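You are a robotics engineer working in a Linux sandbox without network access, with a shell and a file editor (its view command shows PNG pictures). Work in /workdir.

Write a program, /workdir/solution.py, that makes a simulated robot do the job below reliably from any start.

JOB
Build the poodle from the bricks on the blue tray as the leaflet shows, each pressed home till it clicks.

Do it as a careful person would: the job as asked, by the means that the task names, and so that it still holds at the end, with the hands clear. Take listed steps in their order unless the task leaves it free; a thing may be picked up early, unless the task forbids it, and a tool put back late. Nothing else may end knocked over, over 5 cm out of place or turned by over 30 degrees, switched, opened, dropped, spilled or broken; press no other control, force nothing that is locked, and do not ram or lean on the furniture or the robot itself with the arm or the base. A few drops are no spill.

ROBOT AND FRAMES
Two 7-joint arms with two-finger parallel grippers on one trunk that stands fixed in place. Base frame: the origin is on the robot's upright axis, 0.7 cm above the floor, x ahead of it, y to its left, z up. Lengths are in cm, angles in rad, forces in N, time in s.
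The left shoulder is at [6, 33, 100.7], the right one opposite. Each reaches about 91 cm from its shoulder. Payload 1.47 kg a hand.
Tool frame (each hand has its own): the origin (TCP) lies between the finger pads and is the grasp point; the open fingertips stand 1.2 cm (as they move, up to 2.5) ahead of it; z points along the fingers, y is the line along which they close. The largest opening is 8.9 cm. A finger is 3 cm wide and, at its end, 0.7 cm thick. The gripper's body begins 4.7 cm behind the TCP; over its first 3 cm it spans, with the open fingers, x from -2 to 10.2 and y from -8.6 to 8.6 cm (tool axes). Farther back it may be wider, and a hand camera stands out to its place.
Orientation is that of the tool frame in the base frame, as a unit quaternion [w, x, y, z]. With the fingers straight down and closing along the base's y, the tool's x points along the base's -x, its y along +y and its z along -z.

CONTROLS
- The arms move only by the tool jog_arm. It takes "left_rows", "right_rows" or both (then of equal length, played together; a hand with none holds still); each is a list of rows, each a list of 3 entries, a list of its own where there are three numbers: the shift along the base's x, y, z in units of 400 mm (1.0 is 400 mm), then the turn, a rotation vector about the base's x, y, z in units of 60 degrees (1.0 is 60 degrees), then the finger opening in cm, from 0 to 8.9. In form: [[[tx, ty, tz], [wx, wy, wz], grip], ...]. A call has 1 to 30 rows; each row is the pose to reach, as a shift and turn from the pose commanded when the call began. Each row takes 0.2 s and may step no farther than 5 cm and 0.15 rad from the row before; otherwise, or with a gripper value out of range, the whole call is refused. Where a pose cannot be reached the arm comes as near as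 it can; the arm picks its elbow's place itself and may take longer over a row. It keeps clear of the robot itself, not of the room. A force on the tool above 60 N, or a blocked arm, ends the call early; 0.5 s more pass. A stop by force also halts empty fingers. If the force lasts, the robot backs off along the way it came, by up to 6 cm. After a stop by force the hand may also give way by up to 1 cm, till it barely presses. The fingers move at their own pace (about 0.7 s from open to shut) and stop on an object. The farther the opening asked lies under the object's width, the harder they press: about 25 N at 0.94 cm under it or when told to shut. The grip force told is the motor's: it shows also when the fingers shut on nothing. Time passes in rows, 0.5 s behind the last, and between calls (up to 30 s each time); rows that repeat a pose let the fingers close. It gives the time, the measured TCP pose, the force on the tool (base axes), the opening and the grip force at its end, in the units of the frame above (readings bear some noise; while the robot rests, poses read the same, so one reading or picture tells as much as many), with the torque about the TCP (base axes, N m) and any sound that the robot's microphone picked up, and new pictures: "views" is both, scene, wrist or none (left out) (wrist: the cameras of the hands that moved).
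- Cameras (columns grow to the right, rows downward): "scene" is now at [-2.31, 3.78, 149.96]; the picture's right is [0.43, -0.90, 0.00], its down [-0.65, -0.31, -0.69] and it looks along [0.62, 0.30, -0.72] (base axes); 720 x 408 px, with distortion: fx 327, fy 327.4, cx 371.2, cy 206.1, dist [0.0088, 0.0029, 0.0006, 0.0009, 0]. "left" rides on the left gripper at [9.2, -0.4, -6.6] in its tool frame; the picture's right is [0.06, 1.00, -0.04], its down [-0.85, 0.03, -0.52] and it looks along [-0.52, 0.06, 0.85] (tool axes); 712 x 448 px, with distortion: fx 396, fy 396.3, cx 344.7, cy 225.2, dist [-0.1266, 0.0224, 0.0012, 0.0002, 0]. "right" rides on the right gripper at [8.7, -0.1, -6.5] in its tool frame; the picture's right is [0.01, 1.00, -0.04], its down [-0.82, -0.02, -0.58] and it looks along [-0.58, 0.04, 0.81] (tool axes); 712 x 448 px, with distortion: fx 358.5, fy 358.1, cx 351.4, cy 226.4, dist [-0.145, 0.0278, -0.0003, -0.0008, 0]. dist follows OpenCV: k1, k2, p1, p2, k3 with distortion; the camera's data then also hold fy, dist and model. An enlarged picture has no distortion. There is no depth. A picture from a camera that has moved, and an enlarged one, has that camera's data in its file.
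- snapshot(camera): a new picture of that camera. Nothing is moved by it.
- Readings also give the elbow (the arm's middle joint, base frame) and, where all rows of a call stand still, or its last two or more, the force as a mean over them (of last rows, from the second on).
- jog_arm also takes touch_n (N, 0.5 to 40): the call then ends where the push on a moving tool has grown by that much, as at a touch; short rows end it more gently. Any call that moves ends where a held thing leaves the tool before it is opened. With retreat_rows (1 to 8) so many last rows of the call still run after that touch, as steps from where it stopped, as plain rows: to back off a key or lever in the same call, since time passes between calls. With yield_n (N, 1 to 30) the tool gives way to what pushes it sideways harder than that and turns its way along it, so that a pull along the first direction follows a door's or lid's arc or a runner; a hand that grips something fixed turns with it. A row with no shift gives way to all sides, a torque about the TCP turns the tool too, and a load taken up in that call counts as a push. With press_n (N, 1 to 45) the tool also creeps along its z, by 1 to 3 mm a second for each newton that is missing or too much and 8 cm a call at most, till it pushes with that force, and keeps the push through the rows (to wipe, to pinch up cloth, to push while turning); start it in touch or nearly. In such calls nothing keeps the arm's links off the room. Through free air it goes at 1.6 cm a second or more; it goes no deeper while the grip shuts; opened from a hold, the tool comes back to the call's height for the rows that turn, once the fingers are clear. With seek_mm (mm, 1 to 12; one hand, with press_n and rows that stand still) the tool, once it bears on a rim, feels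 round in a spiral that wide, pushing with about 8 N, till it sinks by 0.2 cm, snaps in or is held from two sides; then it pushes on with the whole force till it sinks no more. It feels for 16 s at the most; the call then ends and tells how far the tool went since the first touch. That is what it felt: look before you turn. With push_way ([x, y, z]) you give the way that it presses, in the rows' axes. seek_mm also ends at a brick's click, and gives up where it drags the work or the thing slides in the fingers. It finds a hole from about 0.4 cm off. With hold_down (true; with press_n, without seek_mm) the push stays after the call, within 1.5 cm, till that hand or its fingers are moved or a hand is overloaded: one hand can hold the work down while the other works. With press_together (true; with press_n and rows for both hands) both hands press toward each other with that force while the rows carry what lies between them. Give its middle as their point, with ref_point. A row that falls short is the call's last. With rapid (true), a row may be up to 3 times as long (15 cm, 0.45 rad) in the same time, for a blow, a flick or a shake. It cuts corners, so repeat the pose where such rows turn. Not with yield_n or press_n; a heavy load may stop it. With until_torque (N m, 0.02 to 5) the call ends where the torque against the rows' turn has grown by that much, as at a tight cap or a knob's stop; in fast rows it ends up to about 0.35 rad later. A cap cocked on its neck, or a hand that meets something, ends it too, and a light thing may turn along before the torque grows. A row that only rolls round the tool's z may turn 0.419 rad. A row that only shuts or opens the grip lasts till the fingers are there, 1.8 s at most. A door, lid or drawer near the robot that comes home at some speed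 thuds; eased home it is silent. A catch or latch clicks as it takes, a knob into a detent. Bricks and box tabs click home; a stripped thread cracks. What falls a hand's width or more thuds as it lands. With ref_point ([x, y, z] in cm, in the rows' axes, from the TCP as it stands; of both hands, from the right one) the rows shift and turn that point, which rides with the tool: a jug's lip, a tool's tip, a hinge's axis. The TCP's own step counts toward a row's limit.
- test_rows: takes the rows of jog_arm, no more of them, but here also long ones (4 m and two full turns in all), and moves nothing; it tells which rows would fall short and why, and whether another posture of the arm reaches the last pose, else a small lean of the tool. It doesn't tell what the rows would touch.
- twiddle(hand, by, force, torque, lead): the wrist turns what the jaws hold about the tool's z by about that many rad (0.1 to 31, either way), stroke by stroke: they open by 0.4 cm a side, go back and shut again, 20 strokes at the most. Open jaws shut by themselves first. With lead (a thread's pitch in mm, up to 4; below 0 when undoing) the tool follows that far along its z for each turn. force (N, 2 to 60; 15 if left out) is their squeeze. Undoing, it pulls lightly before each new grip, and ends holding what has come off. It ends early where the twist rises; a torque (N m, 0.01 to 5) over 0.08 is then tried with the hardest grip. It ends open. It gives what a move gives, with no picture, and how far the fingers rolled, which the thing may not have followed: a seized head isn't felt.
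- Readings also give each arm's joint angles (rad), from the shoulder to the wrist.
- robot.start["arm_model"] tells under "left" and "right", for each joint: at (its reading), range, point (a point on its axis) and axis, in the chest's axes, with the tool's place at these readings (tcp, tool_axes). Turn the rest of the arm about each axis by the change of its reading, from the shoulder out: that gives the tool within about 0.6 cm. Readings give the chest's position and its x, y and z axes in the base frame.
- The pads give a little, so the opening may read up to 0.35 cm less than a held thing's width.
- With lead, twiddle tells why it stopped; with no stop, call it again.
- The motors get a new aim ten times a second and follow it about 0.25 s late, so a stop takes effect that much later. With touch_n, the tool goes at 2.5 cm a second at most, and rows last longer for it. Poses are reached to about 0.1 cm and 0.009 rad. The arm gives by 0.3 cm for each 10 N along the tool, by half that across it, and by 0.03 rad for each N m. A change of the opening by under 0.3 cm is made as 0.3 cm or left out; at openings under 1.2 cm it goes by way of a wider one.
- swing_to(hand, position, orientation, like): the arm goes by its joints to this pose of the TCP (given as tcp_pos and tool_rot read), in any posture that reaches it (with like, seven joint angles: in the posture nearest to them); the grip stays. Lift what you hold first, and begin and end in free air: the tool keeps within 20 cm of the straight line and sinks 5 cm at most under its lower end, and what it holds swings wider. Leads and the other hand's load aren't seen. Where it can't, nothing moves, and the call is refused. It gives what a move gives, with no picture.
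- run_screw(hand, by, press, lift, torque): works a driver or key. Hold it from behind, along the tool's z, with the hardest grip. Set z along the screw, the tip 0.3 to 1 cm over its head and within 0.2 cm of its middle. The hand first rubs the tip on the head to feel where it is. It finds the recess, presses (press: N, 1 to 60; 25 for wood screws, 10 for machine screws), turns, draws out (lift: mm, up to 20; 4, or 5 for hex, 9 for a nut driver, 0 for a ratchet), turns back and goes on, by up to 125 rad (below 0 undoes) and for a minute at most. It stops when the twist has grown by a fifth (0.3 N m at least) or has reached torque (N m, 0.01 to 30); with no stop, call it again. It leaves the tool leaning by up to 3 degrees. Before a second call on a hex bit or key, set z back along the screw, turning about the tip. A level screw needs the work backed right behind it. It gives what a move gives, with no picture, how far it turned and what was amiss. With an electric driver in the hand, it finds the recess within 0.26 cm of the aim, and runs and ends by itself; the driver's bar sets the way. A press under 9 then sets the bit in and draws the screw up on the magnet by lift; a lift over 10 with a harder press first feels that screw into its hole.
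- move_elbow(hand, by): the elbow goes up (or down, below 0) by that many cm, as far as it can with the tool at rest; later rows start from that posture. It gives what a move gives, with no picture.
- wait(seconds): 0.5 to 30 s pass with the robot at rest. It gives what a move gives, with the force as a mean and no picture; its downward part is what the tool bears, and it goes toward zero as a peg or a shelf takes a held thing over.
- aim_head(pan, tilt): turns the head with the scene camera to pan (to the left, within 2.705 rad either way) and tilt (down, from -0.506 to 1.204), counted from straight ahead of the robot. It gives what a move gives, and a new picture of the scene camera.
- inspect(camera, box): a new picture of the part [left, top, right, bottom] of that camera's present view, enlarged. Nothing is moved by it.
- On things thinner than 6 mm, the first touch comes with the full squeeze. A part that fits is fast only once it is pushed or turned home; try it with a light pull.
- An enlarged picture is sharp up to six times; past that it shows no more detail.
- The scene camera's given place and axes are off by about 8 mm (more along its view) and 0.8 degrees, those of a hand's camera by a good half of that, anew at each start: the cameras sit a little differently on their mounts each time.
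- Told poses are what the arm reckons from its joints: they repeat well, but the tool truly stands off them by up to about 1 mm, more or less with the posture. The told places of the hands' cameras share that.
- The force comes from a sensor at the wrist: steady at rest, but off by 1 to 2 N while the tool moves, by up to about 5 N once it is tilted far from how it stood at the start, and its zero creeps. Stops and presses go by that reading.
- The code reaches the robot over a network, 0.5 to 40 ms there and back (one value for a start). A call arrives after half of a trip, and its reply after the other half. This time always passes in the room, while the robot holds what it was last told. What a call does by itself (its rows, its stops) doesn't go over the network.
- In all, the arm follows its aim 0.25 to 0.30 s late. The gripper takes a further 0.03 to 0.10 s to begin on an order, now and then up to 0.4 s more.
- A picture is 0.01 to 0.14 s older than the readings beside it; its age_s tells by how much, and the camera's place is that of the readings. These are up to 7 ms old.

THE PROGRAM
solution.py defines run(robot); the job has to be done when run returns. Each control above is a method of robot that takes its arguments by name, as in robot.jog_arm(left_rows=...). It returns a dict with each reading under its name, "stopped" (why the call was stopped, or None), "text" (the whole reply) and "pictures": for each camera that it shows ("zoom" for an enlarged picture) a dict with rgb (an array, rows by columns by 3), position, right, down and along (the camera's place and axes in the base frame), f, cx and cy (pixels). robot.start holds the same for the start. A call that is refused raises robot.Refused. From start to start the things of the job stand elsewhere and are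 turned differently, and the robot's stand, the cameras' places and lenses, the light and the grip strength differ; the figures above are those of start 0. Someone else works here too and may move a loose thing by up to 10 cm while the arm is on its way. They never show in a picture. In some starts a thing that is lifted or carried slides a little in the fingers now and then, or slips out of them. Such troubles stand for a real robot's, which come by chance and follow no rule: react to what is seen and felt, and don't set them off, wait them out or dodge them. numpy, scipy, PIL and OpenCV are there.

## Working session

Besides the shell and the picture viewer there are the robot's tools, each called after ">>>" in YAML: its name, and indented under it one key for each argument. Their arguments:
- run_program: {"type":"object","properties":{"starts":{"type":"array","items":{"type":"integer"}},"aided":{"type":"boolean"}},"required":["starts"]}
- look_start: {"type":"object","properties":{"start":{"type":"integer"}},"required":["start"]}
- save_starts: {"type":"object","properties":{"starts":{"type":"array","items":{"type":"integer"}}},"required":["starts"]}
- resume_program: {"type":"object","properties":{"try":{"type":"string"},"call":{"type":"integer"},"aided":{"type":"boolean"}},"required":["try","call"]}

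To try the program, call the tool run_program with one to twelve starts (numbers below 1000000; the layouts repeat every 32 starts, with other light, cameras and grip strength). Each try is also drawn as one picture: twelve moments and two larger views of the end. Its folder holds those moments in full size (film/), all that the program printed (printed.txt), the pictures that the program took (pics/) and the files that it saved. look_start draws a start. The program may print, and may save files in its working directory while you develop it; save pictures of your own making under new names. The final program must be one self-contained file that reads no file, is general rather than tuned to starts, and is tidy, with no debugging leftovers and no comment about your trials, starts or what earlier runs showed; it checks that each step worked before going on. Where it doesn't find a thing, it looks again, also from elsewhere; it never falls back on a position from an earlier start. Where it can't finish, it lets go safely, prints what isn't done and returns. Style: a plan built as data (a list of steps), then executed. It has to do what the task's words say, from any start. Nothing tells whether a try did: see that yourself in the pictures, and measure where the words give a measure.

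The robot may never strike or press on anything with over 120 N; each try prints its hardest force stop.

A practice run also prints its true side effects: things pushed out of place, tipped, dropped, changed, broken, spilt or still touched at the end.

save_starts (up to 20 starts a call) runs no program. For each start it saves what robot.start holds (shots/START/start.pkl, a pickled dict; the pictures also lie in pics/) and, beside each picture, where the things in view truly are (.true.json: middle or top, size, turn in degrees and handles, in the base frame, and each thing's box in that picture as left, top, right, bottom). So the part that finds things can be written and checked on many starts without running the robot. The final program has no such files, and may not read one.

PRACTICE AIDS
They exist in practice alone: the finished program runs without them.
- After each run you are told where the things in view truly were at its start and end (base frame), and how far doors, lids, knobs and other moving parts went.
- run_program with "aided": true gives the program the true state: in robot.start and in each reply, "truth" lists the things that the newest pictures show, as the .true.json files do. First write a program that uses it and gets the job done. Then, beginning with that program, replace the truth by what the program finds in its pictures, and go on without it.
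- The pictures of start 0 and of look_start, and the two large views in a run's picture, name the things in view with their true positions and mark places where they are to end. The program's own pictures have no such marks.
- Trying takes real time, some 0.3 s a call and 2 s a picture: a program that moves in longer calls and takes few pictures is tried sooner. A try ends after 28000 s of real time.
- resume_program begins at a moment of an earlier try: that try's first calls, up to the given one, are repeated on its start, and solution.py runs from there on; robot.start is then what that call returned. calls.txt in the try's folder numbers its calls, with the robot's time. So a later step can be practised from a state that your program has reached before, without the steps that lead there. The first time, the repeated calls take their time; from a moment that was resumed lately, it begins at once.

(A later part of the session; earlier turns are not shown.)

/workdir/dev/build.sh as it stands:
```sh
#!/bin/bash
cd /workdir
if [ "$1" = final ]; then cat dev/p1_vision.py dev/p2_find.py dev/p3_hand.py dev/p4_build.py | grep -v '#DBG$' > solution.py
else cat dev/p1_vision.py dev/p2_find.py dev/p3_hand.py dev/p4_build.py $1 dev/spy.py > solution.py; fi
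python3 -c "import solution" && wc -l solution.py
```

View /workdir/dev/b.png

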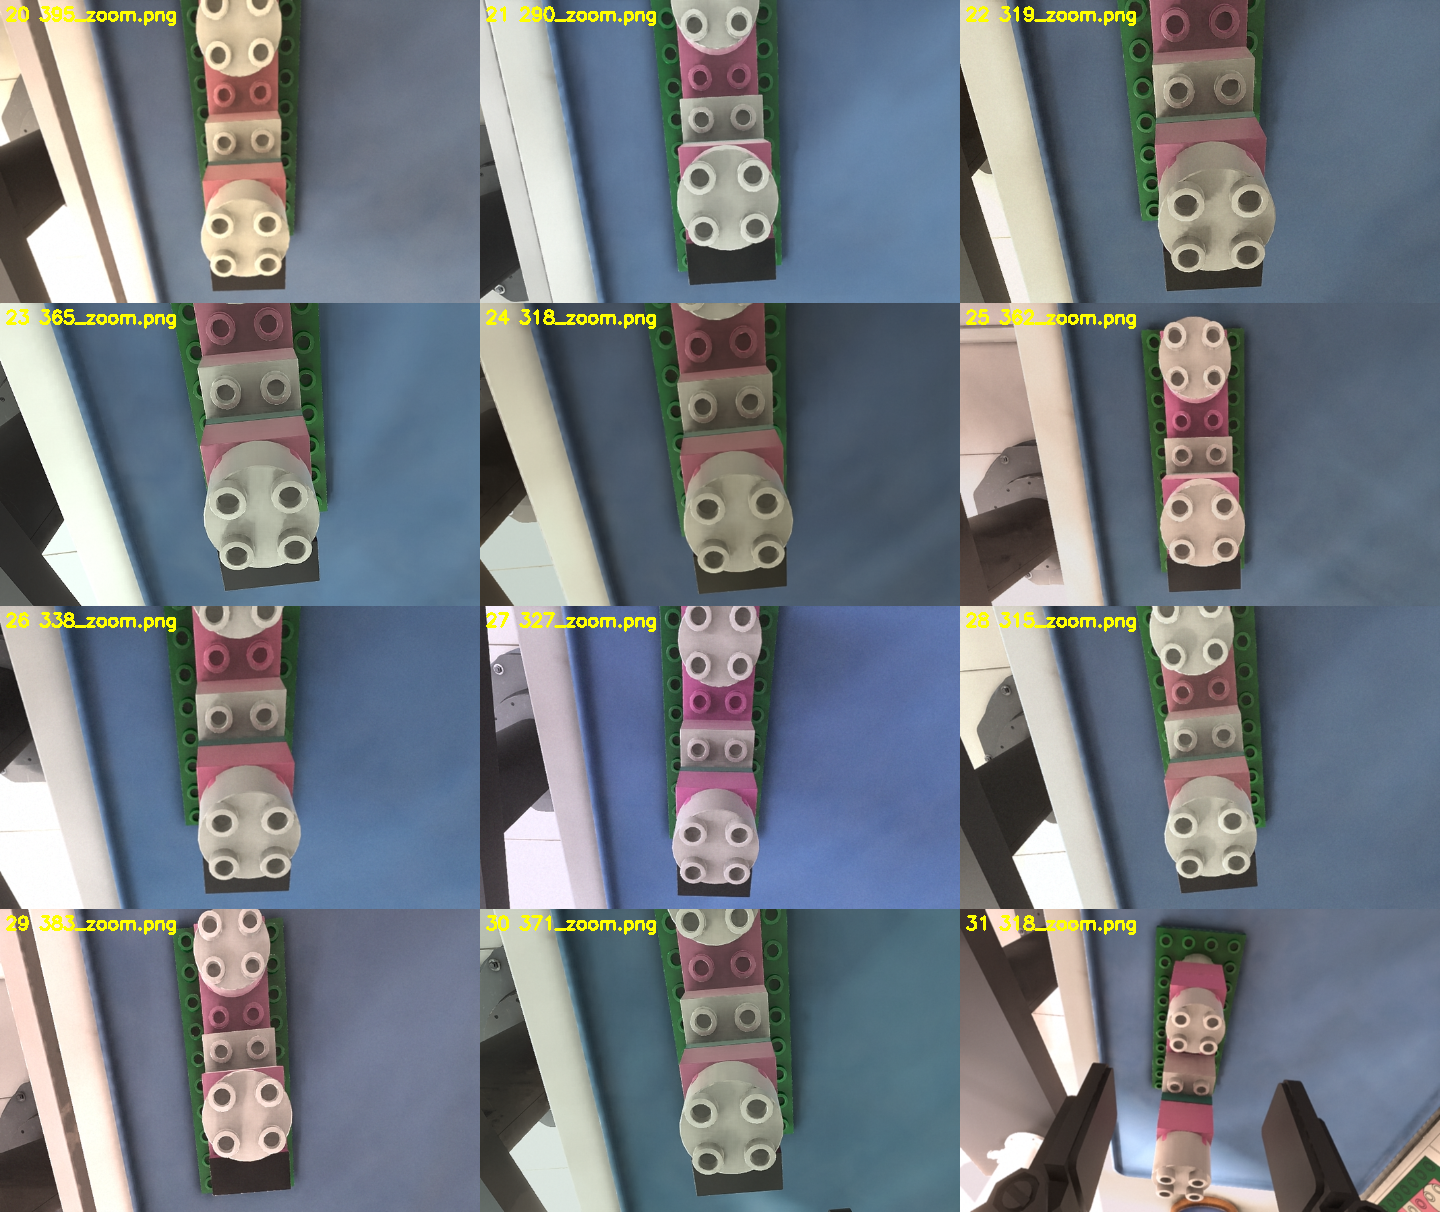

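```bash
cd /workdir && cat dev/exp5.py | head -60; cat dev/spy.py | head -60; python3 - <<'E'
for s in (20,23,29):
    L=[l.split() for l in open(f'/workdir/runs/022_start{s}/calls.txt')]
    code={'jog_arm':'j','inspect':'I','snapshot':'S','move_elbow':'e','swing_to':'w'}
    print(s,''.join(code[l[3]] for l in L))
E
```

```text
_put_on = Builder.put_on
def put_on(b, step):
    hand = b.hand; p = hand.robot.start["left_tcp_pos"]
    if not hasattr(b, 'rng'):
        b.rng = np.random.default_rng(int(abs(p[0]) * 1000) + SEED)
        b.drops = [PLAN[i] for i in b.rng.choice(11, 3, replace=False)]
    if step not in b.drops:
        return _put_on(b, step)
    b.drops.remove(step); rng = b.rng
    poses = b.route([b.aim(step, (step.stand_off, 0, HOVER))])
    hand.mind_elbow(poses)
    n = int(rng.integers(max(len(poses) // 3, 1), len(poses) + 1))
    hand.glide(*poses[:n])
    say('INJECT', step.part, n, len(poses))
    hand.move(grip=WIDE_OPEN); b.held = None
    raise Trouble("injected drop")
Builder.put_on = put_on
SEED = 3


import pickle as _pk, sys as _sys, traceback as _tb
class Spy:
    """dev only: logs all calls"""
    def __init__(s, robot):
        s._r = robot; s.start = robot.start; s.Refused = robot.Refused; s.n = 0; s.log = []; s.out = open('trace.txt', 'w')
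        s.note('start', {}, robot.start)
    def note(s, name, kw, r):
        pics = {c: dict(p, rgb=cv2.imencode('.png', np.asarray(p['rgb']))[1]) for c, p in r.get('pictures', {}).items() if c in ('left', 'zoom')}
        who = '/'.join([f.name for f in _tb.extract_stack() if f.filename == _tb.extract_stack()[-1].filename and f.name not in ('note', 'call', 'run', 'real_run', 'move', '__init__')][-3:])
        s.log.append(dict(n=s.n, name=name, who=who, kw=kw, r=dict(r, pictures=pics)))
        k = {a: (np.round(b, 2).tolist() if not isinstance(b, str) else b) for a, b in kw.items() if 'rows' not in a and a not in ('box', 'camera')}
        rows = kw.get('left_rows')
        extra = [l for l in r['text'].split('\n') if not l.startswith(('right', 'chest', 'head', 'left_', 'left joints', 't:', 'left mean'))] if name != 'inspect' else ''
        print(s.n, r.get('t'), who, name if name != 'jog_arm' else '', k or '', ('d=%s g=%.1f' % ((np.array(rows[-1][0]) * 40).round(2).tolist(), rows[-1][2])) if rows else '',
              *([] if name in ('inspect', 'snapshot', 'test_rows') else ['p', r.get('left_tcp_pos'), 'F', r.get('left_wrist_force'), 'w', r.get('left_gripper_width')]), *(['el', np.round(r['left_elbow']).astype(int).tolist()] if name in ('move_elbow','swing_to') or who.endswith('travel') else []), extra or '', file=s.out, flush=True)
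    def __getattr__(s, name):
        def call(**kw):
            r = getattr(s._r, name)(**kw); s.n += 1; s.note(name, kw, r); return r
        return call
def say(*a):
    print('   #', *[np.round(x, 3).tolist() if isinstance(x, (np.ndarray, float, np.floating)) else x for x in a], file=SPY.out, flush=True)
def six(T): return np.r_[T[:3,3].round(2), np.degrees(turn_of(T)).round(1)]
real_run = run
def run(robot):
    global SPY
    SPY = Spy(robot)
    try: real_run(SPY)
    finally: _pk.dump(SPY.log, open('log.pkl', 'wb'))
20 jSwSjSIjIejjIejIejIjjjIjIjIjIjIjIjIjjjjIIjIjjjjjIIjIjIjjjjIIjIjjjjjIIjIjIjjjjIIjIjjjjjIIjIjIjjjjIIjIjjjjjIIejIjIjjjjIIjIjjjjjjIIjjjjjjIIejIjIjjjjSIjIjIjIjIjIejIjjjjIIjIjjjjjIIejIjIjjjjIIjIjjjjjIjIIjIjjjjjIjIIjIjjjjjIjIIjIjjjjjIIjIjIjjjjjIIjIjjjjjIjIIjIjjjjjIjIIjIjjjjjIIjjjjjjIjjjjjjIjjjjjjIjIjIjjjjIIjIjjjjjIIejjIjIjjjjjIIjIjjjjjjIIjIjIjjjjjIIjIjjjjjIIjjjSI
23 jSwSjSIjIejjIjIjIjjjIjIjIjIjIejIjIjjjjIIjIjjjjjjIIejIjIjjjjIIjIjjjjjjIIjIjIjjjjIIjIjjjjjjIIjjjjjjIIjIjIjjjjIIjIjjjjjjIIjIjIjjjjIIjIjjjjjIjjjIIjjjjjjIIjIjIjjjjIIjIjjjjjjIIejIjIjjjejIIjIjjjjjjIIjjjjjjIIjIjIjjjjjIIjIjjjjjIjIIjIjjjjjjIIjjjjjjIIjIjIjjjjIIjIjjjjjjIIjjjjjjIIjIjIjjjjIIjIjjjjjjIIjjjjjjIIjIjIjjjjjIIjIjjjjjjIIjjjjjjIIjjjSI
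29 jSwSjSIjIejjIjIjIjjjIjIjIjIjIjIjIjIjIejIjjjjIIjIjjjjjjIIjjjjjjIIjIjIjjjjIIjIjjjjjjIIjjjjjjIIjIjIjjjjIIjIjjjjjjIIjjjjjjIIjIjIjjjSIjIjIjIjIjIjIjjjjIIjIjjjjjIIejIjIjjjjIIjIjjjjjIjIIjIjjjjjIjjjIIjjjjjjIIejIjIjjjjjIIjIjjjjjIIjIejIjjjejjIIjIjjjjjjIIejjjjjjIIjIjIjjjjjIIjIjjjjjIIjIejIjjjjIIjIjjjjjjIIjjjjjjIIjIjIjjjjIIjIjjjjjjIIjIjIjjjjejIIjIjjjjjjIIjjjSI
```

```bash
cd /workdir && python3 - <<'E'
import glob,cv2,numpy as np
tiles=[]
for s in range(20,32):
    z=sorted(glob.glob(f'runs/022_start{s}/pics/*left*.png'))
    im=cv2.imread(z[-1]); im=cv2.resize(im,(480,303))
    cv2.putText(im,f'{s} {z[-1].split("/")[-1]}',(5,20),0,0.6,(0,255,255),2)
    tiles.append(im)
cv2.imwrite('dev/b.png',np.vstack([np.hstack(tiles[i:i+3]) for i in range(0,12,3)]))
E
```

```text
(no output)
```

View /workdir/dev/b.png

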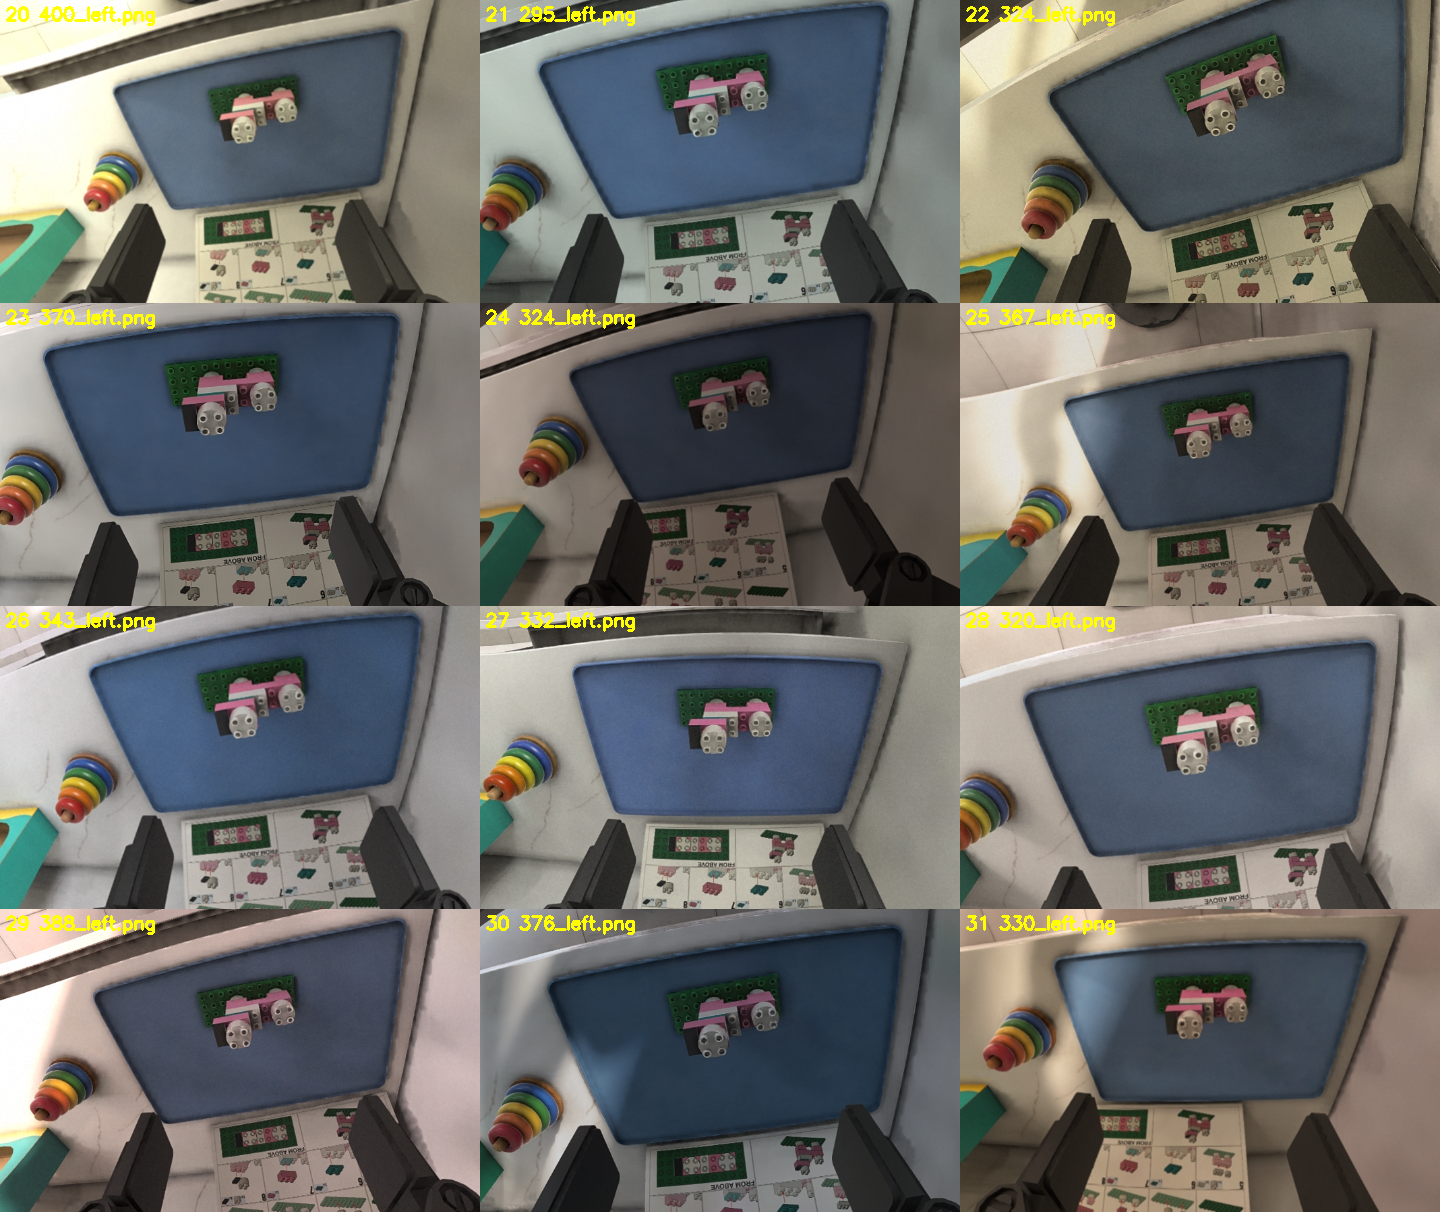

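```bash
cd /workdir && cat > dev/decode.py <<'E'
"""decode calls.txt of final-build runs: per step, placing tries / tamps / mends"""
import re,sys,glob
code={'jog_arm':'j','inspect':'I','snapshot':'S','move_elbow':'','swing_to':'w'}
parts='hpaw fpaw hleg fleg body tail chest collar head knot nose'.split()
for d in sorted(glob.glob(f'/workdir/runs/{sys.argv[1]}_start*')):
    s=''.join(code[l.split()[3]] for l in open(d+'/calls.txt'))
    pat=re.compile(r'IIjI((?:j{3,5}IjIIjI)*)(j{5,6}II|j{4,5}IjjjII)((?:j{6}II)*)((?:j{6}Ij{6}Ij{6}I)?)')
    ms=list(pat.finditer(s))
    print(d.split('/')[-1],len(ms),' '.join(f"{p}:{'h'*m.group(1).count('IjIIjI')}{'L'*('IjjjII' in m.group(2))}{'T'*(len(m.group(3))//8)}{'M'*bool(m.group(4))}" for p,m in zip(parts+['?']*9,ms)))
E
python3 dev/decode.py 022
```

```text
022_start20 11 hpaw: fpaw: hleg: fleg: body:T tail: chest:hhh collar:hhM head: knot: nose:
022_start21 11 hpaw: fpaw: hleg: fleg: body:T tail: chest: collar: head: knot: nose:
022_start22 11 hpaw: fpaw: hleg: fleg:LT body:LT tail: chest: collar: head: knot:T nose:
022_start23 11 hpaw: fpaw: hleg:T fleg: body:LT tail: chest:T collar:hT head:T knot:T nose:T
022_start24 11 hpaw: fpaw: hleg: fleg: body:hT tail: chest: collar: head: knot: nose:T
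022_start25 11 hpaw: fpaw: hleg:T fleg: body:LT tail:T chest:T collar: head:hT knot:T nose:
022_start26 11 hpaw: fpaw: hleg:T fleg:h body:hT tail: chest:T collar: head: knot: nose:
022_start27 11 hpaw: fpaw: hleg: fleg:h body:T tail: chest: collar: head: knot: nose:
022_start28 11 hpaw: fpaw: hleg:h fleg: body:T tail: chest: collar:h head: knot: nose:
022_start29 11 hpaw:T fpaw:T hleg:T fleg: body:hLT tail: chest:T collar: head:T knot: nose:
022_start30 11 hpaw: fpaw:T hleg:T fleg: body:T tail: chest:LT collar:h head:T knot:T nose:h
022_start31 11 hpaw: fpaw: hleg: fleg: body: tail: chest: collar: head: knot: nose:TTM
```

```bash
cd /workdir; tail -52 runs/022_start31/calls.txt | tr '\n' ';'; echo; echo; sed -n 255,305p runs/022_start20/calls.txt | tr '\n' ';'; cat > solution.py <<'E'
def run(robot):
    s = robot.start
    print("t", s["t"], "heard", s.get("heard"), "F", s["left_wrist_force"], "p", s["left_tcp_pos"], "w", s["left_gripper_width"])
E
```

```text
240 332.7 s inspect;241 337.1 s jog_arm;242 337.2 s inspect;243 340.6 s jog_arm;244 342.4 s jog_arm;245 344.0 s jog_arm;246 345.0 s jog_arm;247 345.9 s jog_arm;248 346.0 s inspect;249 347.8 s inspect;250 349.0 s jog_arm;251 351.7 s jog_arm;252 353.9 s jog_arm;253 355.5 s jog_arm;254 356.3 s jog_arm;255 357.6 s jog_arm;256 357.7 s inspect;257 359.4 s inspect;258 360.8 s jog_arm;259 363.5 s jog_arm;260 365.7 s jog_arm;261 367.3 s jog_arm;262 368.1 s jog_arm;263 368.9 s jog_arm;264 368.9 s inspect;265 370.5 s inspect;266 372.0 s jog_arm;267 374.6 s jog_arm;268 376.8 s jog_arm;269 378.4 s jog_arm;270 379.2 s jog_arm;271 380.5 s jog_arm;272 380.5 s inspect;273 384.2 s jog_arm;274 386.7 s jog_arm;275 388.9 s jog_arm;276 390.5 s jog_arm;277 391.3 s jog_arm;278 392.1 s jog_arm;279 392.1 s inspect;280 395.9 s jog_arm;281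 398.4 s jog_arm;282 400.5 s jog_arm;283 402.1 s jog_arm;284 402.9 s jog_arm;285 404.3 s jog_arm;286 404.3 s inspect;287 407.4 s jog_arm;288 408.4 s jog_arm;289 411.6 s jog_arm;290 411.6 s snapshot;291 411.7 s inspect;

255 344.2 s jog_arm;256 345.7 s jog_arm;257 346.8 s jog_arm;258 346.8 s inspect;259 350.9 s jog_arm;260 350.9 s inspect;261 351.0 s inspect;262 355.0 s jog_arm;263 355.0 s inspect;264 357.0 s jog_arm;265 358.8 s jog_arm;266 360.3 s jog_arm;267 361.2 s jog_arm;268 362.2 s jog_arm;269 362.2 s inspect;270 363.6 s inspect;271 364.8 s jog_arm;272 367.5 s jog_arm;273 369.6 s jog_arm;274 371.1 s jog_arm;275 371.9 s jog_arm;276 373.1 s jog_arm;277 373.1 s inspect;278 376.2 s jog_arm;279 378.8 s jog_arm;280 380.9 s jog_arm;281 382.4 s jog_arm;282 383.1 s jog_arm;283 384.4 s jog_arm;284 384.4 s inspect;285 387.5 s jog_arm;286 390.2 s jog_arm;287 392.4 s jog_arm;288 393.9 s jog_arm;289 394.6 s jog_arm;290 395.9 s jog_arm;291 395.9 s inspect;292 400.1 s jog_arm;293 400.1 s inspect;294 402.1 s jog_arm;295 402.1 s inspect;296 404.1 s jog_arm;297 405.0 s jog_arm;298 405.9 s jog_arm;299 409.1 s jog_arm;300 409.1 s inspect;301 409.1 s inspect;302 413.1 s jog_arm;303 413.1 s inspect;304 415.5 s jog_arm;305 417.2 s jog_arm;
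```

>>> resume_program:
  try: "022_start31"
  call: 244

```text
start 31: the program ran to its end; ended at 342 s after 0 calls; force stops 0; side effects: poodle is still touched; picture: runs/023_start31/film.png
truly, at the start (base frame, cm): white round brick middle [63.4, 32.5, 92.4], turned -180.0 degrees; white round brick middle [50.6, -4.1, 92.4], turned 78.0 degrees; pink two-by-two brick middle [63.0, 1.7, 92.4], turned -140.0 degrees; pink two-by-two brick middle [57.9, -3.1, 92.4], turned 30.0 degrees; pink two-by-six brick middle [67.2, 9.4, 92.4], turned -165.0 degrees; white two-by-three brick middle [65.7, 22.0, 92.4], turned -168.0 degrees; white round brick middle [54.0, 34.7, 92.4], turned 159.0 degrees; teal two-by-two building plate middle [61.6, -6.5, 91.7], turned 44.0 degrees; pink two-by-three brick middle [68.7, 29.5, 92.4], turned -73.0 degrees; black one-by-two building tile middle [47.5, 34.2, 91.5], turned -99.0 degrees; white round brick middle [42.8, -3.0, 92.4], turned 133.0 degrees; red ring middle [48.3, -23.8, 101.2], turned -66.0 degrees; orange ring middle [48.3, -23.8, 99.2], turned -66.0 degrees; yellow ring middle [48.3, -23.8, 97.1], turned -66.0 degrees; green ring middle [48.3, -23.8, 95.1], turned -66.0 degrees; blue ring middle [48.3, -23.8, 93.1], turned -66.0 degrees
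truly, at the end (base frame, cm): white round brick middle [49.5, 17.6, 98.8], turned -99.0 degrees; white round brick middle [49.5, 17.6, 93.0], turned 81.0 degrees; pink two-by-two brick middle [48.5, 11.3, 94.9], turned -99.0 degrees; pink two-by-two brick middle [49.5, 17.6, 94.9], turned -9.0 degrees; pink two-by-six brick middle [49.0, 14.4, 96.9], turned -99.0 degrees; white two-by-three brick middle [48.6, 12.1, 98.8], turned -99.0 degrees; white round brick middle [48.5, 11.2, 103.3], turned -9.0 degrees; pink two-by-three brick middle [48.4, 10.5, 101.4], turned 81.0 degrees; black one-by-two building tile middle [48.1, 8.9, 102.4], turned -8.0 degrees; white round brick middle [48.5, 11.3, 93.0], turned 171.0 degrees; green base plate middle [48.8, 12.9, 91.7], turned -99.0 degrees; blue play tray middle [56.8, 11.7, 91.4], turned -99.0 degrees; red ring middle [48.3, -23.8, 101.2], turned -66.0 degrees; orange ring middle [48.3, -23.8, 99.2], turned -66.0 degrees; yellow ring middle [48.3, -23.8, 97.1], turned -66.0 degrees; green ring middle [48.3, -23.8, 95.1], turned -66.0 degrees
truly, parts that move: top drawer slides from 0 (shut) to 400 (open) mm: 0 at the start, 0 to 0 on the way, 0 at the end
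t 342.4 heard click F [-1.5, -0.7, 7.4] p [48.11, 8.84, 104.69] w 3.17
```

>>> resume_program:
  try: "022_start31"
  call: 260

```text
start 31: the program ran to its end; ended at 366 s after 0 calls; force stops 0; side effects: poodle is still touched; picture: runs/024_start31/film.png
truly, at the start (base frame, cm): white round brick middle [63.4, 32.5, 92.4], turned -180.0 degrees; white round brick middle [50.6, -4.1, 92.4], turned 78.0 degrees; pink two-by-two brick middle [63.0, 1.7, 92.4], turned -140.0 degrees; pink two-by-two brick middle [57.9, -3.1, 92.4], turned 30.0 degrees; pink two-by-six brick middle [67.2, 9.4, 92.4], turned -165.0 degrees; white two-by-three brick middle [65.7, 22.0, 92.4], turned -168.0 degrees; white round brick middle [54.0, 34.7, 92.4], turned 159.0 degrees; teal two-by-two building plate middle [61.6, -6.5, 91.7], turned 44.0 degrees; pink two-by-three brick middle [68.7, 29.5, 92.4], turned -73.0 degrees; black one-by-two building tile middle [47.5, 34.2, 91.5], turned -99.0 degrees; white round brick middle [42.8, -3.0, 92.4], turned 133.0 degrees; red ring middle [48.3, -23.8, 101.2], turned -66.0 degrees; orange ring middle [48.3, -23.8, 99.2], turned -66.0 degrees; yellow ring middle [48.3, -23.8, 97.1], turned -66.0 degrees; green ring middle [48.3, -23.8, 95.1], turned -66.0 degrees; blue ring middle [48.3, -23.8, 93.1], turned -66.0 degrees
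truly, at the end (base frame, cm): white round brick middle [49.5, 17.6, 98.8], turned -99.0 degrees; pink two-by-two brick middle [48.5, 11.3, 94.9], turned -99.0 degrees; pink two-by-six brick middle [49.0, 14.4, 96.9], turned -99.0 degrees; white two-by-three brick middle [48.6, 12.0, 98.8], turned -99.0 degrees; white round brick middle [48.5, 11.1, 103.3], turned -9.0 degrees; teal two-by-two building plate middle [48.5, 11.2, 100.1], turned 81.0 degrees; pink two-by-three brick middle [48.3, 10.4, 101.4], turned 81.0 degrees; black one-by-two building tile middle [48.1, 8.8, 102.4], turned -9.0 degrees; white round brick middle [48.5, 11.3, 93.0], turned 171.0 degrees; green base plate middle [48.7, 12.8, 91.7], turned -99.0 degrees; blue play tray middle [56.8, 11.7, 91.4], turned -99.0 degrees; red ring middle [48.3, -23.8, 101.2], turned -66.0 degrees; orange ring middle [48.3, -23.8, 99.2], turned -66.0 degrees; yellow ring middle [48.3, -23.8, 97.1], turned -66.0 degrees; green ring middle [48.3, -23.8, 95.1], turned -66.0 degrees; top drawer middle [55.9, -5.6, 77.3], slid to 0.0 (shut 0.0, open 40.0)
truly, parts that move: top drawer slides from 0 (shut) to 400 (open) mm: 0 at the start, 0 to 0 on the way, 0 at the end
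t 365.7 heard pop F [0.8, -2.1, 19.7] p [47.87, 7.81, 105.07] w 0.0
```

>>> resume_program:
  try: "022_start31"
  call: 282

```text
start 31: the program ran to its end; ended at 401 s after 0 calls; force stops 0; side effects: poodle is still touched; picture: runs/025_start31/film.png
truly, at the start (base frame, cm): white round brick middle [63.4, 32.5, 92.4], turned -180.0 degrees; white round brick middle [50.6, -4.1, 92.4], turned 78.0 degrees; pink two-by-two brick middle [63.0, 1.7, 92.4], turned -140.0 degrees; pink two-by-two brick middle [57.9, -3.1, 92.4], turned 30.0 degrees; pink two-by-six brick middle [67.2, 9.4, 92.4], turned -165.0 degrees; white two-by-three brick middle [65.7, 22.0, 92.4], turned -168.0 degrees; white round brick middle [54.0, 34.7, 92.4], turned 159.0 degrees; teal two-by-two building plate middle [61.6, -6.5, 91.7], turned 44.0 degrees; pink two-by-three brick middle [68.7, 29.5, 92.4], turned -73.0 degrees; black one-by-two building tile middle [47.5, 34.2, 91.5], turned -99.0 degrees; white round brick middle [42.8, -3.0, 92.4], turned 133.0 degrees; red ring middle [48.3, -23.8, 101.2], turned -66.0 degrees; orange ring middle [48.3, -23.8, 99.2], turned -66.0 degrees; yellow ring middle [48.3, -23.8, 97.1], turned -66.0 degrees; green ring middle [48.3, -23.8, 95.1], turned -66.0 degrees; blue ring middle [48.3, -23.8, 93.1], turned -66.0 degrees
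truly, at the end (base frame, cm): white round brick middle [49.2, 17.3, 98.8], turned -99.0 degrees; pink two-by-two brick middle [48.2, 11.0, 94.9], turned -99.0 degrees; pink two-by-six brick middle [48.7, 14.2, 96.9], turned -99.0 degrees; white two-by-three brick middle [48.3, 11.8, 98.8], turned -99.0 degrees; white round brick middle [48.2, 11.0, 103.3], turned -9.0 degrees; teal two-by-two building plate middle [48.2, 11.0, 100.1], turned 81.0 degrees; pink two-by-three brick middle [48.0, 10.2, 101.3], turned 81.0 degrees; black one-by-two building tile middle [47.8, 8.7, 102.4], turned -9.0 degrees; white round brick middle [48.2, 11.0, 93.0], turned 171.0 degrees; green base plate middle [48.5, 12.6, 91.7], turned -99.0 degrees; blue play tray middle [56.8, 11.7, 91.4], turned -99.0 degrees; red ring middle [48.3, -23.8, 101.2], turned -66.0 degrees; orange ring middle [48.3, -23.8, 99.2], turned -66.0 degrees; yellow ring middle [48.3, -23.8, 97.1], turned -66.0 degrees; green ring middle [48.3, -23.8, 95.1], turned -66.0 degrees; blue ring middle [48.3, -23.8, 93.1], turned -66.0 degrees
truly, parts that move: top drawer slides from 0 (shut) to 400 (open) mm: 0 at the start, 0 to 0 on the way, 0 at the end
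t 400.5 heard click, click F [-1.1, -2.1, 40.0] p [48.21, 11.2, 106.85] w 0.0
```

>>> resume_program:
  try: "022_start20"
  call: 273

```text
start 20: the program ran to its end; ended at 370 s after 0 calls; force stops 0; side effects: poodle is still touched; picture: runs/026_start20/film.png
truly, at the start (base frame, cm): white round brick middle [60.0, 43.6, 90.8], turned 13.0 degrees; white round brick middle [54.1, 3.1, 90.8], turned -102.0 degrees; pink two-by-two brick middle [66.1, 12.6, 90.8], turned -134.0 degrees; pink two-by-two brick middle [61.6, 3.6, 90.8], turned 34.0 degrees; pink two-by-six brick middle [68.5, 21.2, 90.8], turned -179.0 degrees; white two-by-three brick middle [65.7, 41.7, 90.8], turned -128.0 degrees; white round brick middle [54.4, 41.4, 90.8], turned 43.0 degrees; teal two-by-two building plate middle [69.0, 1.7, 90.2], turned -116.0 degrees; pink two-by-three brick middle [66.1, 31.2, 90.8], turned -153.0 degrees; black one-by-two building tile middle [44.8, 40.6, 90.0], turned 78.0 degrees; white round brick middle [47.6, 4.4, 90.8], turned -18.0 degrees; red ring middle [61.2, -13.5, 99.8], turned -82.0 degrees; orange ring middle [61.2, -13.5, 97.7], turned -83.0 degrees; yellow ring middle [61.2, -13.5, 95.6], turned -83.0 degrees; green ring middle [61.2, -13.5, 93.6], turned -83.0 degrees; blue ring middle [61.2, -13.5, 91.5], turned -83.0 degrees
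truly, at the end (base frame, cm): white round brick middle [60.1, 43.7, 90.8], turned 13.0 degrees; white round brick middle [49.5, 25.3, 91.5], turned -89.0 degrees; pink two-by-two brick middle [49.6, 18.9, 93.4], turned -89.0 degrees; pink two-by-two brick middle [49.5, 25.3, 93.4], turned 1.0 degrees; pink two-by-six brick middle [49.5, 22.1, 95.3], turned -89.0 degrees; white two-by-three brick middle [49.6, 19.7, 97.2], turned -89.0 degrees; white round brick middle [49.5, 25.3, 97.2], turned 1.0 degrees; teal two-by-two building plate middle [49.6, 18.9, 98.5], turned -179.0 degrees; pink two-by-three brick middle [66.2, 31.2, 90.8], turned -153.0 degrees; black one-by-two building tile middle [44.8, 40.7, 90.0], turned 78.0 degrees; white round brick middle [49.6, 18.9, 91.5], turned 1.0 degrees; green base plate middle [49.5, 20.5, 90.2], turned -89.0 degrees; blue play tray middle [57.9, 20.6, 89.8], turned -88.0 degrees; domino box middle [47.5, 23.7, 76.8], turned -88.0 degrees; top drawer middle [52.4, 3.1, 75.8], slid to 7.83 (shut 0.0, open 40.0); red ring middle [61.2, -13.5, 99.8], turned -82.0 degrees
truly, parts that move: top drawer slides from 0 (shut) to 400 (open) mm: 78.3 at the start, 78.3 to 78.3 on the way, 78.3 at the end
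t 369.6 heard None F [0.7, -1.8, 19.9] p [49.64, 18.9, 101.45] w 0.0
```

>>> resume_program:
  try: "022_start31"
  call: 252

```text
start 31: the program ran to its end; ended at 354 s after 0 calls; force stops 0; side effects: poodle is still touched; picture: runs/027_start31/film.png
truly, at the start (base frame, cm): white round brick middle [63.4, 32.5, 92.4], turned -180.0 degrees; white round brick middle [50.6, -4.1, 92.4], turned 78.0 degrees; pink two-by-two brick middle [63.0, 1.7, 92.4], turned -140.0 degrees; pink two-by-two brick middle [57.9, -3.1, 92.4], turned 30.0 degrees; pink two-by-six brick middle [67.2, 9.4, 92.4], turned -165.0 degrees; white two-by-three brick middle [65.7, 22.0, 92.4], turned -168.0 degrees; white round brick middle [54.0, 34.7, 92.4], turned 159.0 degrees; teal two-by-two building plate middle [61.6, -6.5, 91.7], turned 44.0 degrees; pink two-by-three brick middle [68.7, 29.5, 92.4], turned -73.0 degrees; black one-by-two building tile middle [47.5, 34.2, 91.5], turned -99.0 degrees; white round brick middle [42.8, -3.0, 92.4], turned 133.0 degrees; red ring middle [48.3, -23.8, 101.2], turned -66.0 degrees; orange ring middle [48.3, -23.8, 99.2], turned -66.0 degrees; yellow ring middle [48.3, -23.8, 97.1], turned -66.0 degrees; green ring middle [48.3, -23.8, 95.1], turned -66.0 degrees; blue ring middle [48.3, -23.8, 93.1], turned -66.0 degrees
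truly, at the end (base frame, cm): white round brick middle [49.5, 17.6, 98.8], turned -99.0 degrees; pink two-by-two brick middle [48.5, 11.3, 94.9], turned -99.0 degrees; pink two-by-six brick middle [49.0, 14.4, 96.9], turned -99.0 degrees; white two-by-three brick middle [48.6, 12.1, 98.8], turned -99.0 degrees; white round brick middle [48.5, 11.2, 103.3], turned -9.0 degrees; teal two-by-two building plate middle [48.5, 11.3, 100.1], turned 81.0 degrees; pink two-by-three brick middle [48.4, 10.5, 101.4], turned 81.0 degrees; black one-by-two building tile middle [48.1, 8.9, 102.4], turned -8.0 degrees; white round brick middle [48.5, 11.3, 93.0], turned 171.0 degrees; green base plate middle [48.8, 12.9, 91.7], turned -99.0 degrees; blue play tray middle [56.8, 11.7, 91.4], turned -99.0 degrees; red ring middle [48.3, -23.8, 101.2], turned -66.0 degrees; orange ring middle [48.3, -23.8, 99.2], turned -66.0 degrees; yellow ring middle [48.3, -23.8, 97.1], turned -66.0 degrees; green ring middle [48.3, -23.8, 95.1], turned -66.0 degrees; top drawer middle [55.9, -5.6, 77.3], slid to 0.0 (shut 0.0, open 40.0)
truly, parts that move: top drawer slides from 0 (shut) to 400 (open) mm: 0 at the start, 0 to 0 on the way, 0 at the end
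t 353.9 heard pop F [-1.5, -1.4, 15.0] p [47.96, 7.95, 105.11] w 0.0
```

>>> resume_program:
  try: "022_start31"
  call: 268

```text
start 31: the program ran to its end; ended at 377 s after 0 calls; force stops 0; side effects: poodle is still touched; picture: runs/028_start31/film.png
truly, at the start (base frame, cm): white round brick middle [63.4, 32.5, 92.4], turned -180.0 degrees; white round brick middle [50.6, -4.1, 92.4], turned 78.0 degrees; pink two-by-two brick middle [63.0, 1.7, 92.4], turned -140.0 degrees; pink two-by-two brick middle [57.9, -3.1, 92.4], turned 30.0 degrees; pink two-by-six brick middle [67.2, 9.4, 92.4], turned -165.0 degrees; white two-by-three brick middle [65.7, 22.0, 92.4], turned -168.0 degrees; white round brick middle [54.0, 34.7, 92.4], turned 159.0 degrees; teal two-by-two building plate middle [61.6, -6.5, 91.7], turned 44.0 degrees; pink two-by-three brick middle [68.7, 29.5, 92.4], turned -73.0 degrees; black one-by-two building tile middle [47.5, 34.2, 91.5], turned -99.0 degrees; white round brick middle [42.8, -3.0, 92.4], turned 133.0 degrees; red ring middle [48.3, -23.8, 101.2], turned -66.0 degrees; orange ring middle [48.3, -23.8, 99.2], turned -66.0 degrees; yellow ring middle [48.3, -23.8, 97.1], turned -66.0 degrees; green ring middle [48.3, -23.8, 95.1], turned -66.0 degrees; blue ring middle [48.3, -23.8, 93.1], turned -66.0 degrees
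truly, at the end (base frame, cm): white round brick middle [49.4, 17.5, 98.8], turned -99.0 degrees; pink two-by-two brick middle [48.4, 11.2, 94.9], turned -99.0 degrees; pink two-by-six brick middle [48.9, 14.4, 96.9], turned -99.0 degrees; white two-by-three brick middle [48.5, 12.0, 98.8], turned -99.0 degrees; white round brick middle [48.4, 11.1, 103.3], turned -9.0 degrees; teal two-by-two building plate middle [48.4, 11.2, 100.1], turned 81.0 degrees; pink two-by-three brick middle [48.3, 10.4, 101.4], turned 81.0 degrees; black one-by-two building tile middle [48.0, 8.7, 102.4], turned -9.0 degrees; white round brick middle [48.4, 11.2, 93.0], turned 171.0 degrees; green base plate middle [48.7, 12.8, 91.7], turned -99.0 degrees; blue play tray middle [56.8, 11.7, 91.4], turned -99.0 degrees; red ring middle [48.3, -23.8, 101.2], turned -66.0 degrees; orange ring middle [48.3, -23.8, 99.2], turned -66.0 degrees; yellow ring middle [48.3, -23.8, 97.1], turned -66.0 degrees; green ring middle [48.3, -23.8, 95.1], turned -66.0 degrees; top drawer middle [55.9, -5.6, 77.3], slid to 0.0 (shut 0.0, open 40.0)
truly, parts that move: top drawer slides from 0 (shut) to 400 (open) mm: 0 at the start, 0 to 0 on the way, 0 at the end
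t 376.8 heard None F [0.2, -1.9, 9.8] p [47.92, 7.93, 105.11] w 0.0
```

>>> resume_program:
  try: "022_start20"
  call: 265

```text
start 20: the program ran to its end; ended at 359 s after 0 calls; force stops 0; side effects: poodle is still touched; picture: runs/029_start20/film.png
truly, at the start (base frame, cm): white round brick middle [60.0, 43.6, 90.8], turned 13.0 degrees; white round brick middle [54.1, 3.1, 90.8], turned -102.0 degrees; pink two-by-two brick middle [66.1, 12.6, 90.8], turned -134.0 degrees; pink two-by-two brick middle [61.6, 3.6, 90.8], turned 34.0 degrees; pink two-by-six brick middle [68.5, 21.2, 90.8], turned -179.0 degrees; white two-by-three brick middle [65.7, 41.7, 90.8], turned -128.0 degrees; white round brick middle [54.4, 41.4, 90.8], turned 43.0 degrees; teal two-by-two building plate middle [69.0, 1.7, 90.2], turned -116.0 degrees; pink two-by-three brick middle [66.1, 31.2, 90.8], turned -153.0 degrees; black one-by-two building tile middle [44.8, 40.6, 90.0], turned 78.0 degrees; white round brick middle [47.6, 4.4, 90.8], turned -18.0 degrees; red ring middle [61.2, -13.5, 99.8], turned -82.0 degrees; orange ring middle [61.2, -13.5, 97.7], turned -83.0 degrees; yellow ring middle [61.2, -13.5, 95.6], turned -83.0 degrees; green ring middle [61.2, -13.5, 93.6], turned -83.0 degrees; blue ring middle [61.2, -13.5, 91.5], turned -83.0 degrees
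truly, at the end (base frame, cm): white round brick middle [60.0, 43.7, 90.8], turned 13.0 degrees; white round brick middle [49.2, 25.3, 91.5], turned -89.0 degrees; pink two-by-two brick middle [49.3, 18.9, 93.4], turned -89.0 degrees; pink two-by-two brick middle [49.1, 25.3, 93.4], turned 1.0 degrees; pink two-by-six brick middle [49.2, 22.1, 95.3], turned -89.0 degrees; white two-by-three brick middle [49.2, 19.7, 97.2], turned -89.0 degrees; white round brick middle [49.1, 25.3, 97.2], turned 1.0 degrees; teal two-by-two building plate middle [49.2, 18.9, 98.5], turned -179.0 degrees; pink two-by-three brick middle [66.1, 31.2, 90.8], turned -153.0 degrees; black one-by-two building tile middle [44.8, 40.6, 90.0], turned 78.0 degrees; white round brick middle [49.3, 18.9, 91.5], turned 1.0 degrees; green base plate middle [49.2, 20.5, 90.2], turned -89.0 degrees; blue play tray middle [57.9, 20.6, 89.8], turned -88.0 degrees; domino box middle [47.5, 23.7, 76.8], turned -88.0 degrees; top drawer middle [52.4, 3.1, 75.8], slid to 7.83 (shut 0.0, open 40.0); red ring middle [61.2, -13.5, 99.8], turned -82.0 degrees
truly, parts that move: top drawer slides from 0 (shut) to 400 (open) mm: 78.3 at the start, 78.3 to 78.3 on the way, 78.3 at the end
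t 358.8 heard click F [0.6, -1.6, 13.0] p [49.23, 19.12, 100.7] w 3.16
```

>>> resume_program:
  try: "022_start20"
  call: 287

```text
start 20: the program ran to its end; ended at 392 s after 0 calls; force stops 0; side effects: poodle is still touched; picture: runs/030_start20/film.png
truly, at the start (base frame, cm): white round brick middle [60.0, 43.6, 90.8], turned 13.0 degrees; white round brick middle [54.1, 3.1, 90.8], turned -102.0 degrees; pink two-by-two brick middle [66.1, 12.6, 90.8], turned -134.0 degrees; pink two-by-two brick middle [61.6, 3.6, 90.8], turned 34.0 degrees; pink two-by-six brick middle [68.5, 21.2, 90.8], turned -179.0 degrees; white two-by-three brick middle [65.7, 41.7, 90.8], turned -128.0 degrees; white round brick middle [54.4, 41.4, 90.8], turned 43.0 degrees; teal two-by-two building plate middle [69.0, 1.7, 90.2], turned -116.0 degrees; pink two-by-three brick middle [66.1, 31.2, 90.8], turned -153.0 degrees; black one-by-two building tile middle [44.8, 40.6, 90.0], turned 78.0 degrees; white round brick middle [47.6, 4.4, 90.8], turned -18.0 degrees; red ring middle [61.2, -13.5, 99.8], turned -82.0 degrees; orange ring middle [61.2, -13.5, 97.7], turned -83.0 degrees; yellow ring middle [61.2, -13.5, 95.6], turned -83.0 degrees; green ring middle [61.2, -13.5, 93.6], turned -83.0 degrees; blue ring middle [61.2, -13.5, 91.5], turned -83.0 degrees
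truly, at the end (base frame, cm): pink two-by-two brick middle [49.2, 25.2, 93.4], turned 1.0 degrees; pink two-by-six brick middle [49.2, 22.0, 95.3], turned -89.0 degrees; white two-by-three brick middle [49.3, 19.6, 97.2], turned -89.0 degrees; white round brick middle [49.2, 25.2, 97.2], turned 1.0 degrees; teal two-by-two building plate middle [49.3, 18.8, 98.5], turned -179.0 degrees; pink two-by-three brick middle [66.0, 31.2, 90.8], turned -153.0 degrees; green base plate middle [49.2, 20.4, 90.2], turned -89.0 degrees; blue play tray middle [57.8, 20.6, 89.8], turned -88.0 degrees; domino box middle [47.5, 23.7, 76.8], turned -88.0 degrees; top drawer middle [52.4, 3.1, 75.8], slid to 7.83 (shut 0.0, open 40.0); red ring middle [61.2, -13.5, 99.8], turned -82.0 degrees; orange ring middle [61.2, -13.5, 97.7], turned -83.0 degrees; yellow ring middle [61.2, -13.5, 95.6], turned -83.0 degrees; green ring middle [61.2, -13.5, 93.6], turned -83.0 degrees; blue ring middle [61.2, -13.5, 91.5], turned -83.0 degrees; stacking rings middle [61.2, -13.5, 95.7], turned -83.0 degrees
truly, parts that move: top drawer slides from 0 (shut) to 400 (open) mm: 78.3 at the start, 78.3 to 78.3 on the way, 78.3 at the end
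t 392.4 heard None F [-1.5, -1.6, 40.4] p [49.26, 18.89, 101.43] w 0.0
```

```bash
cd /workdir && sed -n 222,256p runs/022_start20/calls.txt | tr '\n' ';'; python3 - <<'E'
import glob,cv2,numpy as np
z=sorted(glob.glob('runs/022_start31/pics/*zoom*.png'))[-12:]
tiles=[]
for f in z:
    im=cv2.resize(cv2.imread(f),(480,303)); cv2.putText(im,f.split("/")[-1],(5,20),0,0.6,(0,255,255),2); tiles.append(im)
cv2.imwrite('dev/b.png',np.vstack([np.hstack(tiles[i:i+3]) for i in range(0,12,3)]))
E
```

```text
222 295.4 s jog_arm;223 297.2 s jog_arm;224 298.7 s jog_arm;225 299.6 s jog_arm;226 300.6 s jog_arm;227 300.6 s inspect;228 302.0 s inspect;229 307.1 s jog_arm;230 307.1 s inspect;231 308.9 s jog_arm;232 308.9 s inspect;233 311.9 s jog_arm;234 312.7 s jog_arm;235 313.6 s jog_arm;236 314.3 s jog_arm;237 317.5 s jog_arm;238 317.5 s inspect;239 317.6 s inspect;240 321.5 s jog_arm;241 321.5 s inspect;242 323.8 s jog_arm;243 325.5 s jog_arm;244 327.2 s jog_arm;245 328.8 s jog_arm;246 329.9 s jog_arm;247 329.9 s inspect;248 334.6 s jog_arm;249 334.6 s inspect;250 334.6 s inspect;251 338.5 s jog_arm;252 338.5 s inspect;253 340.7 s jog_arm;254 342.4 s jog_arm;255 344.2 s jog_arm;256 345.7 s jog_arm;
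```

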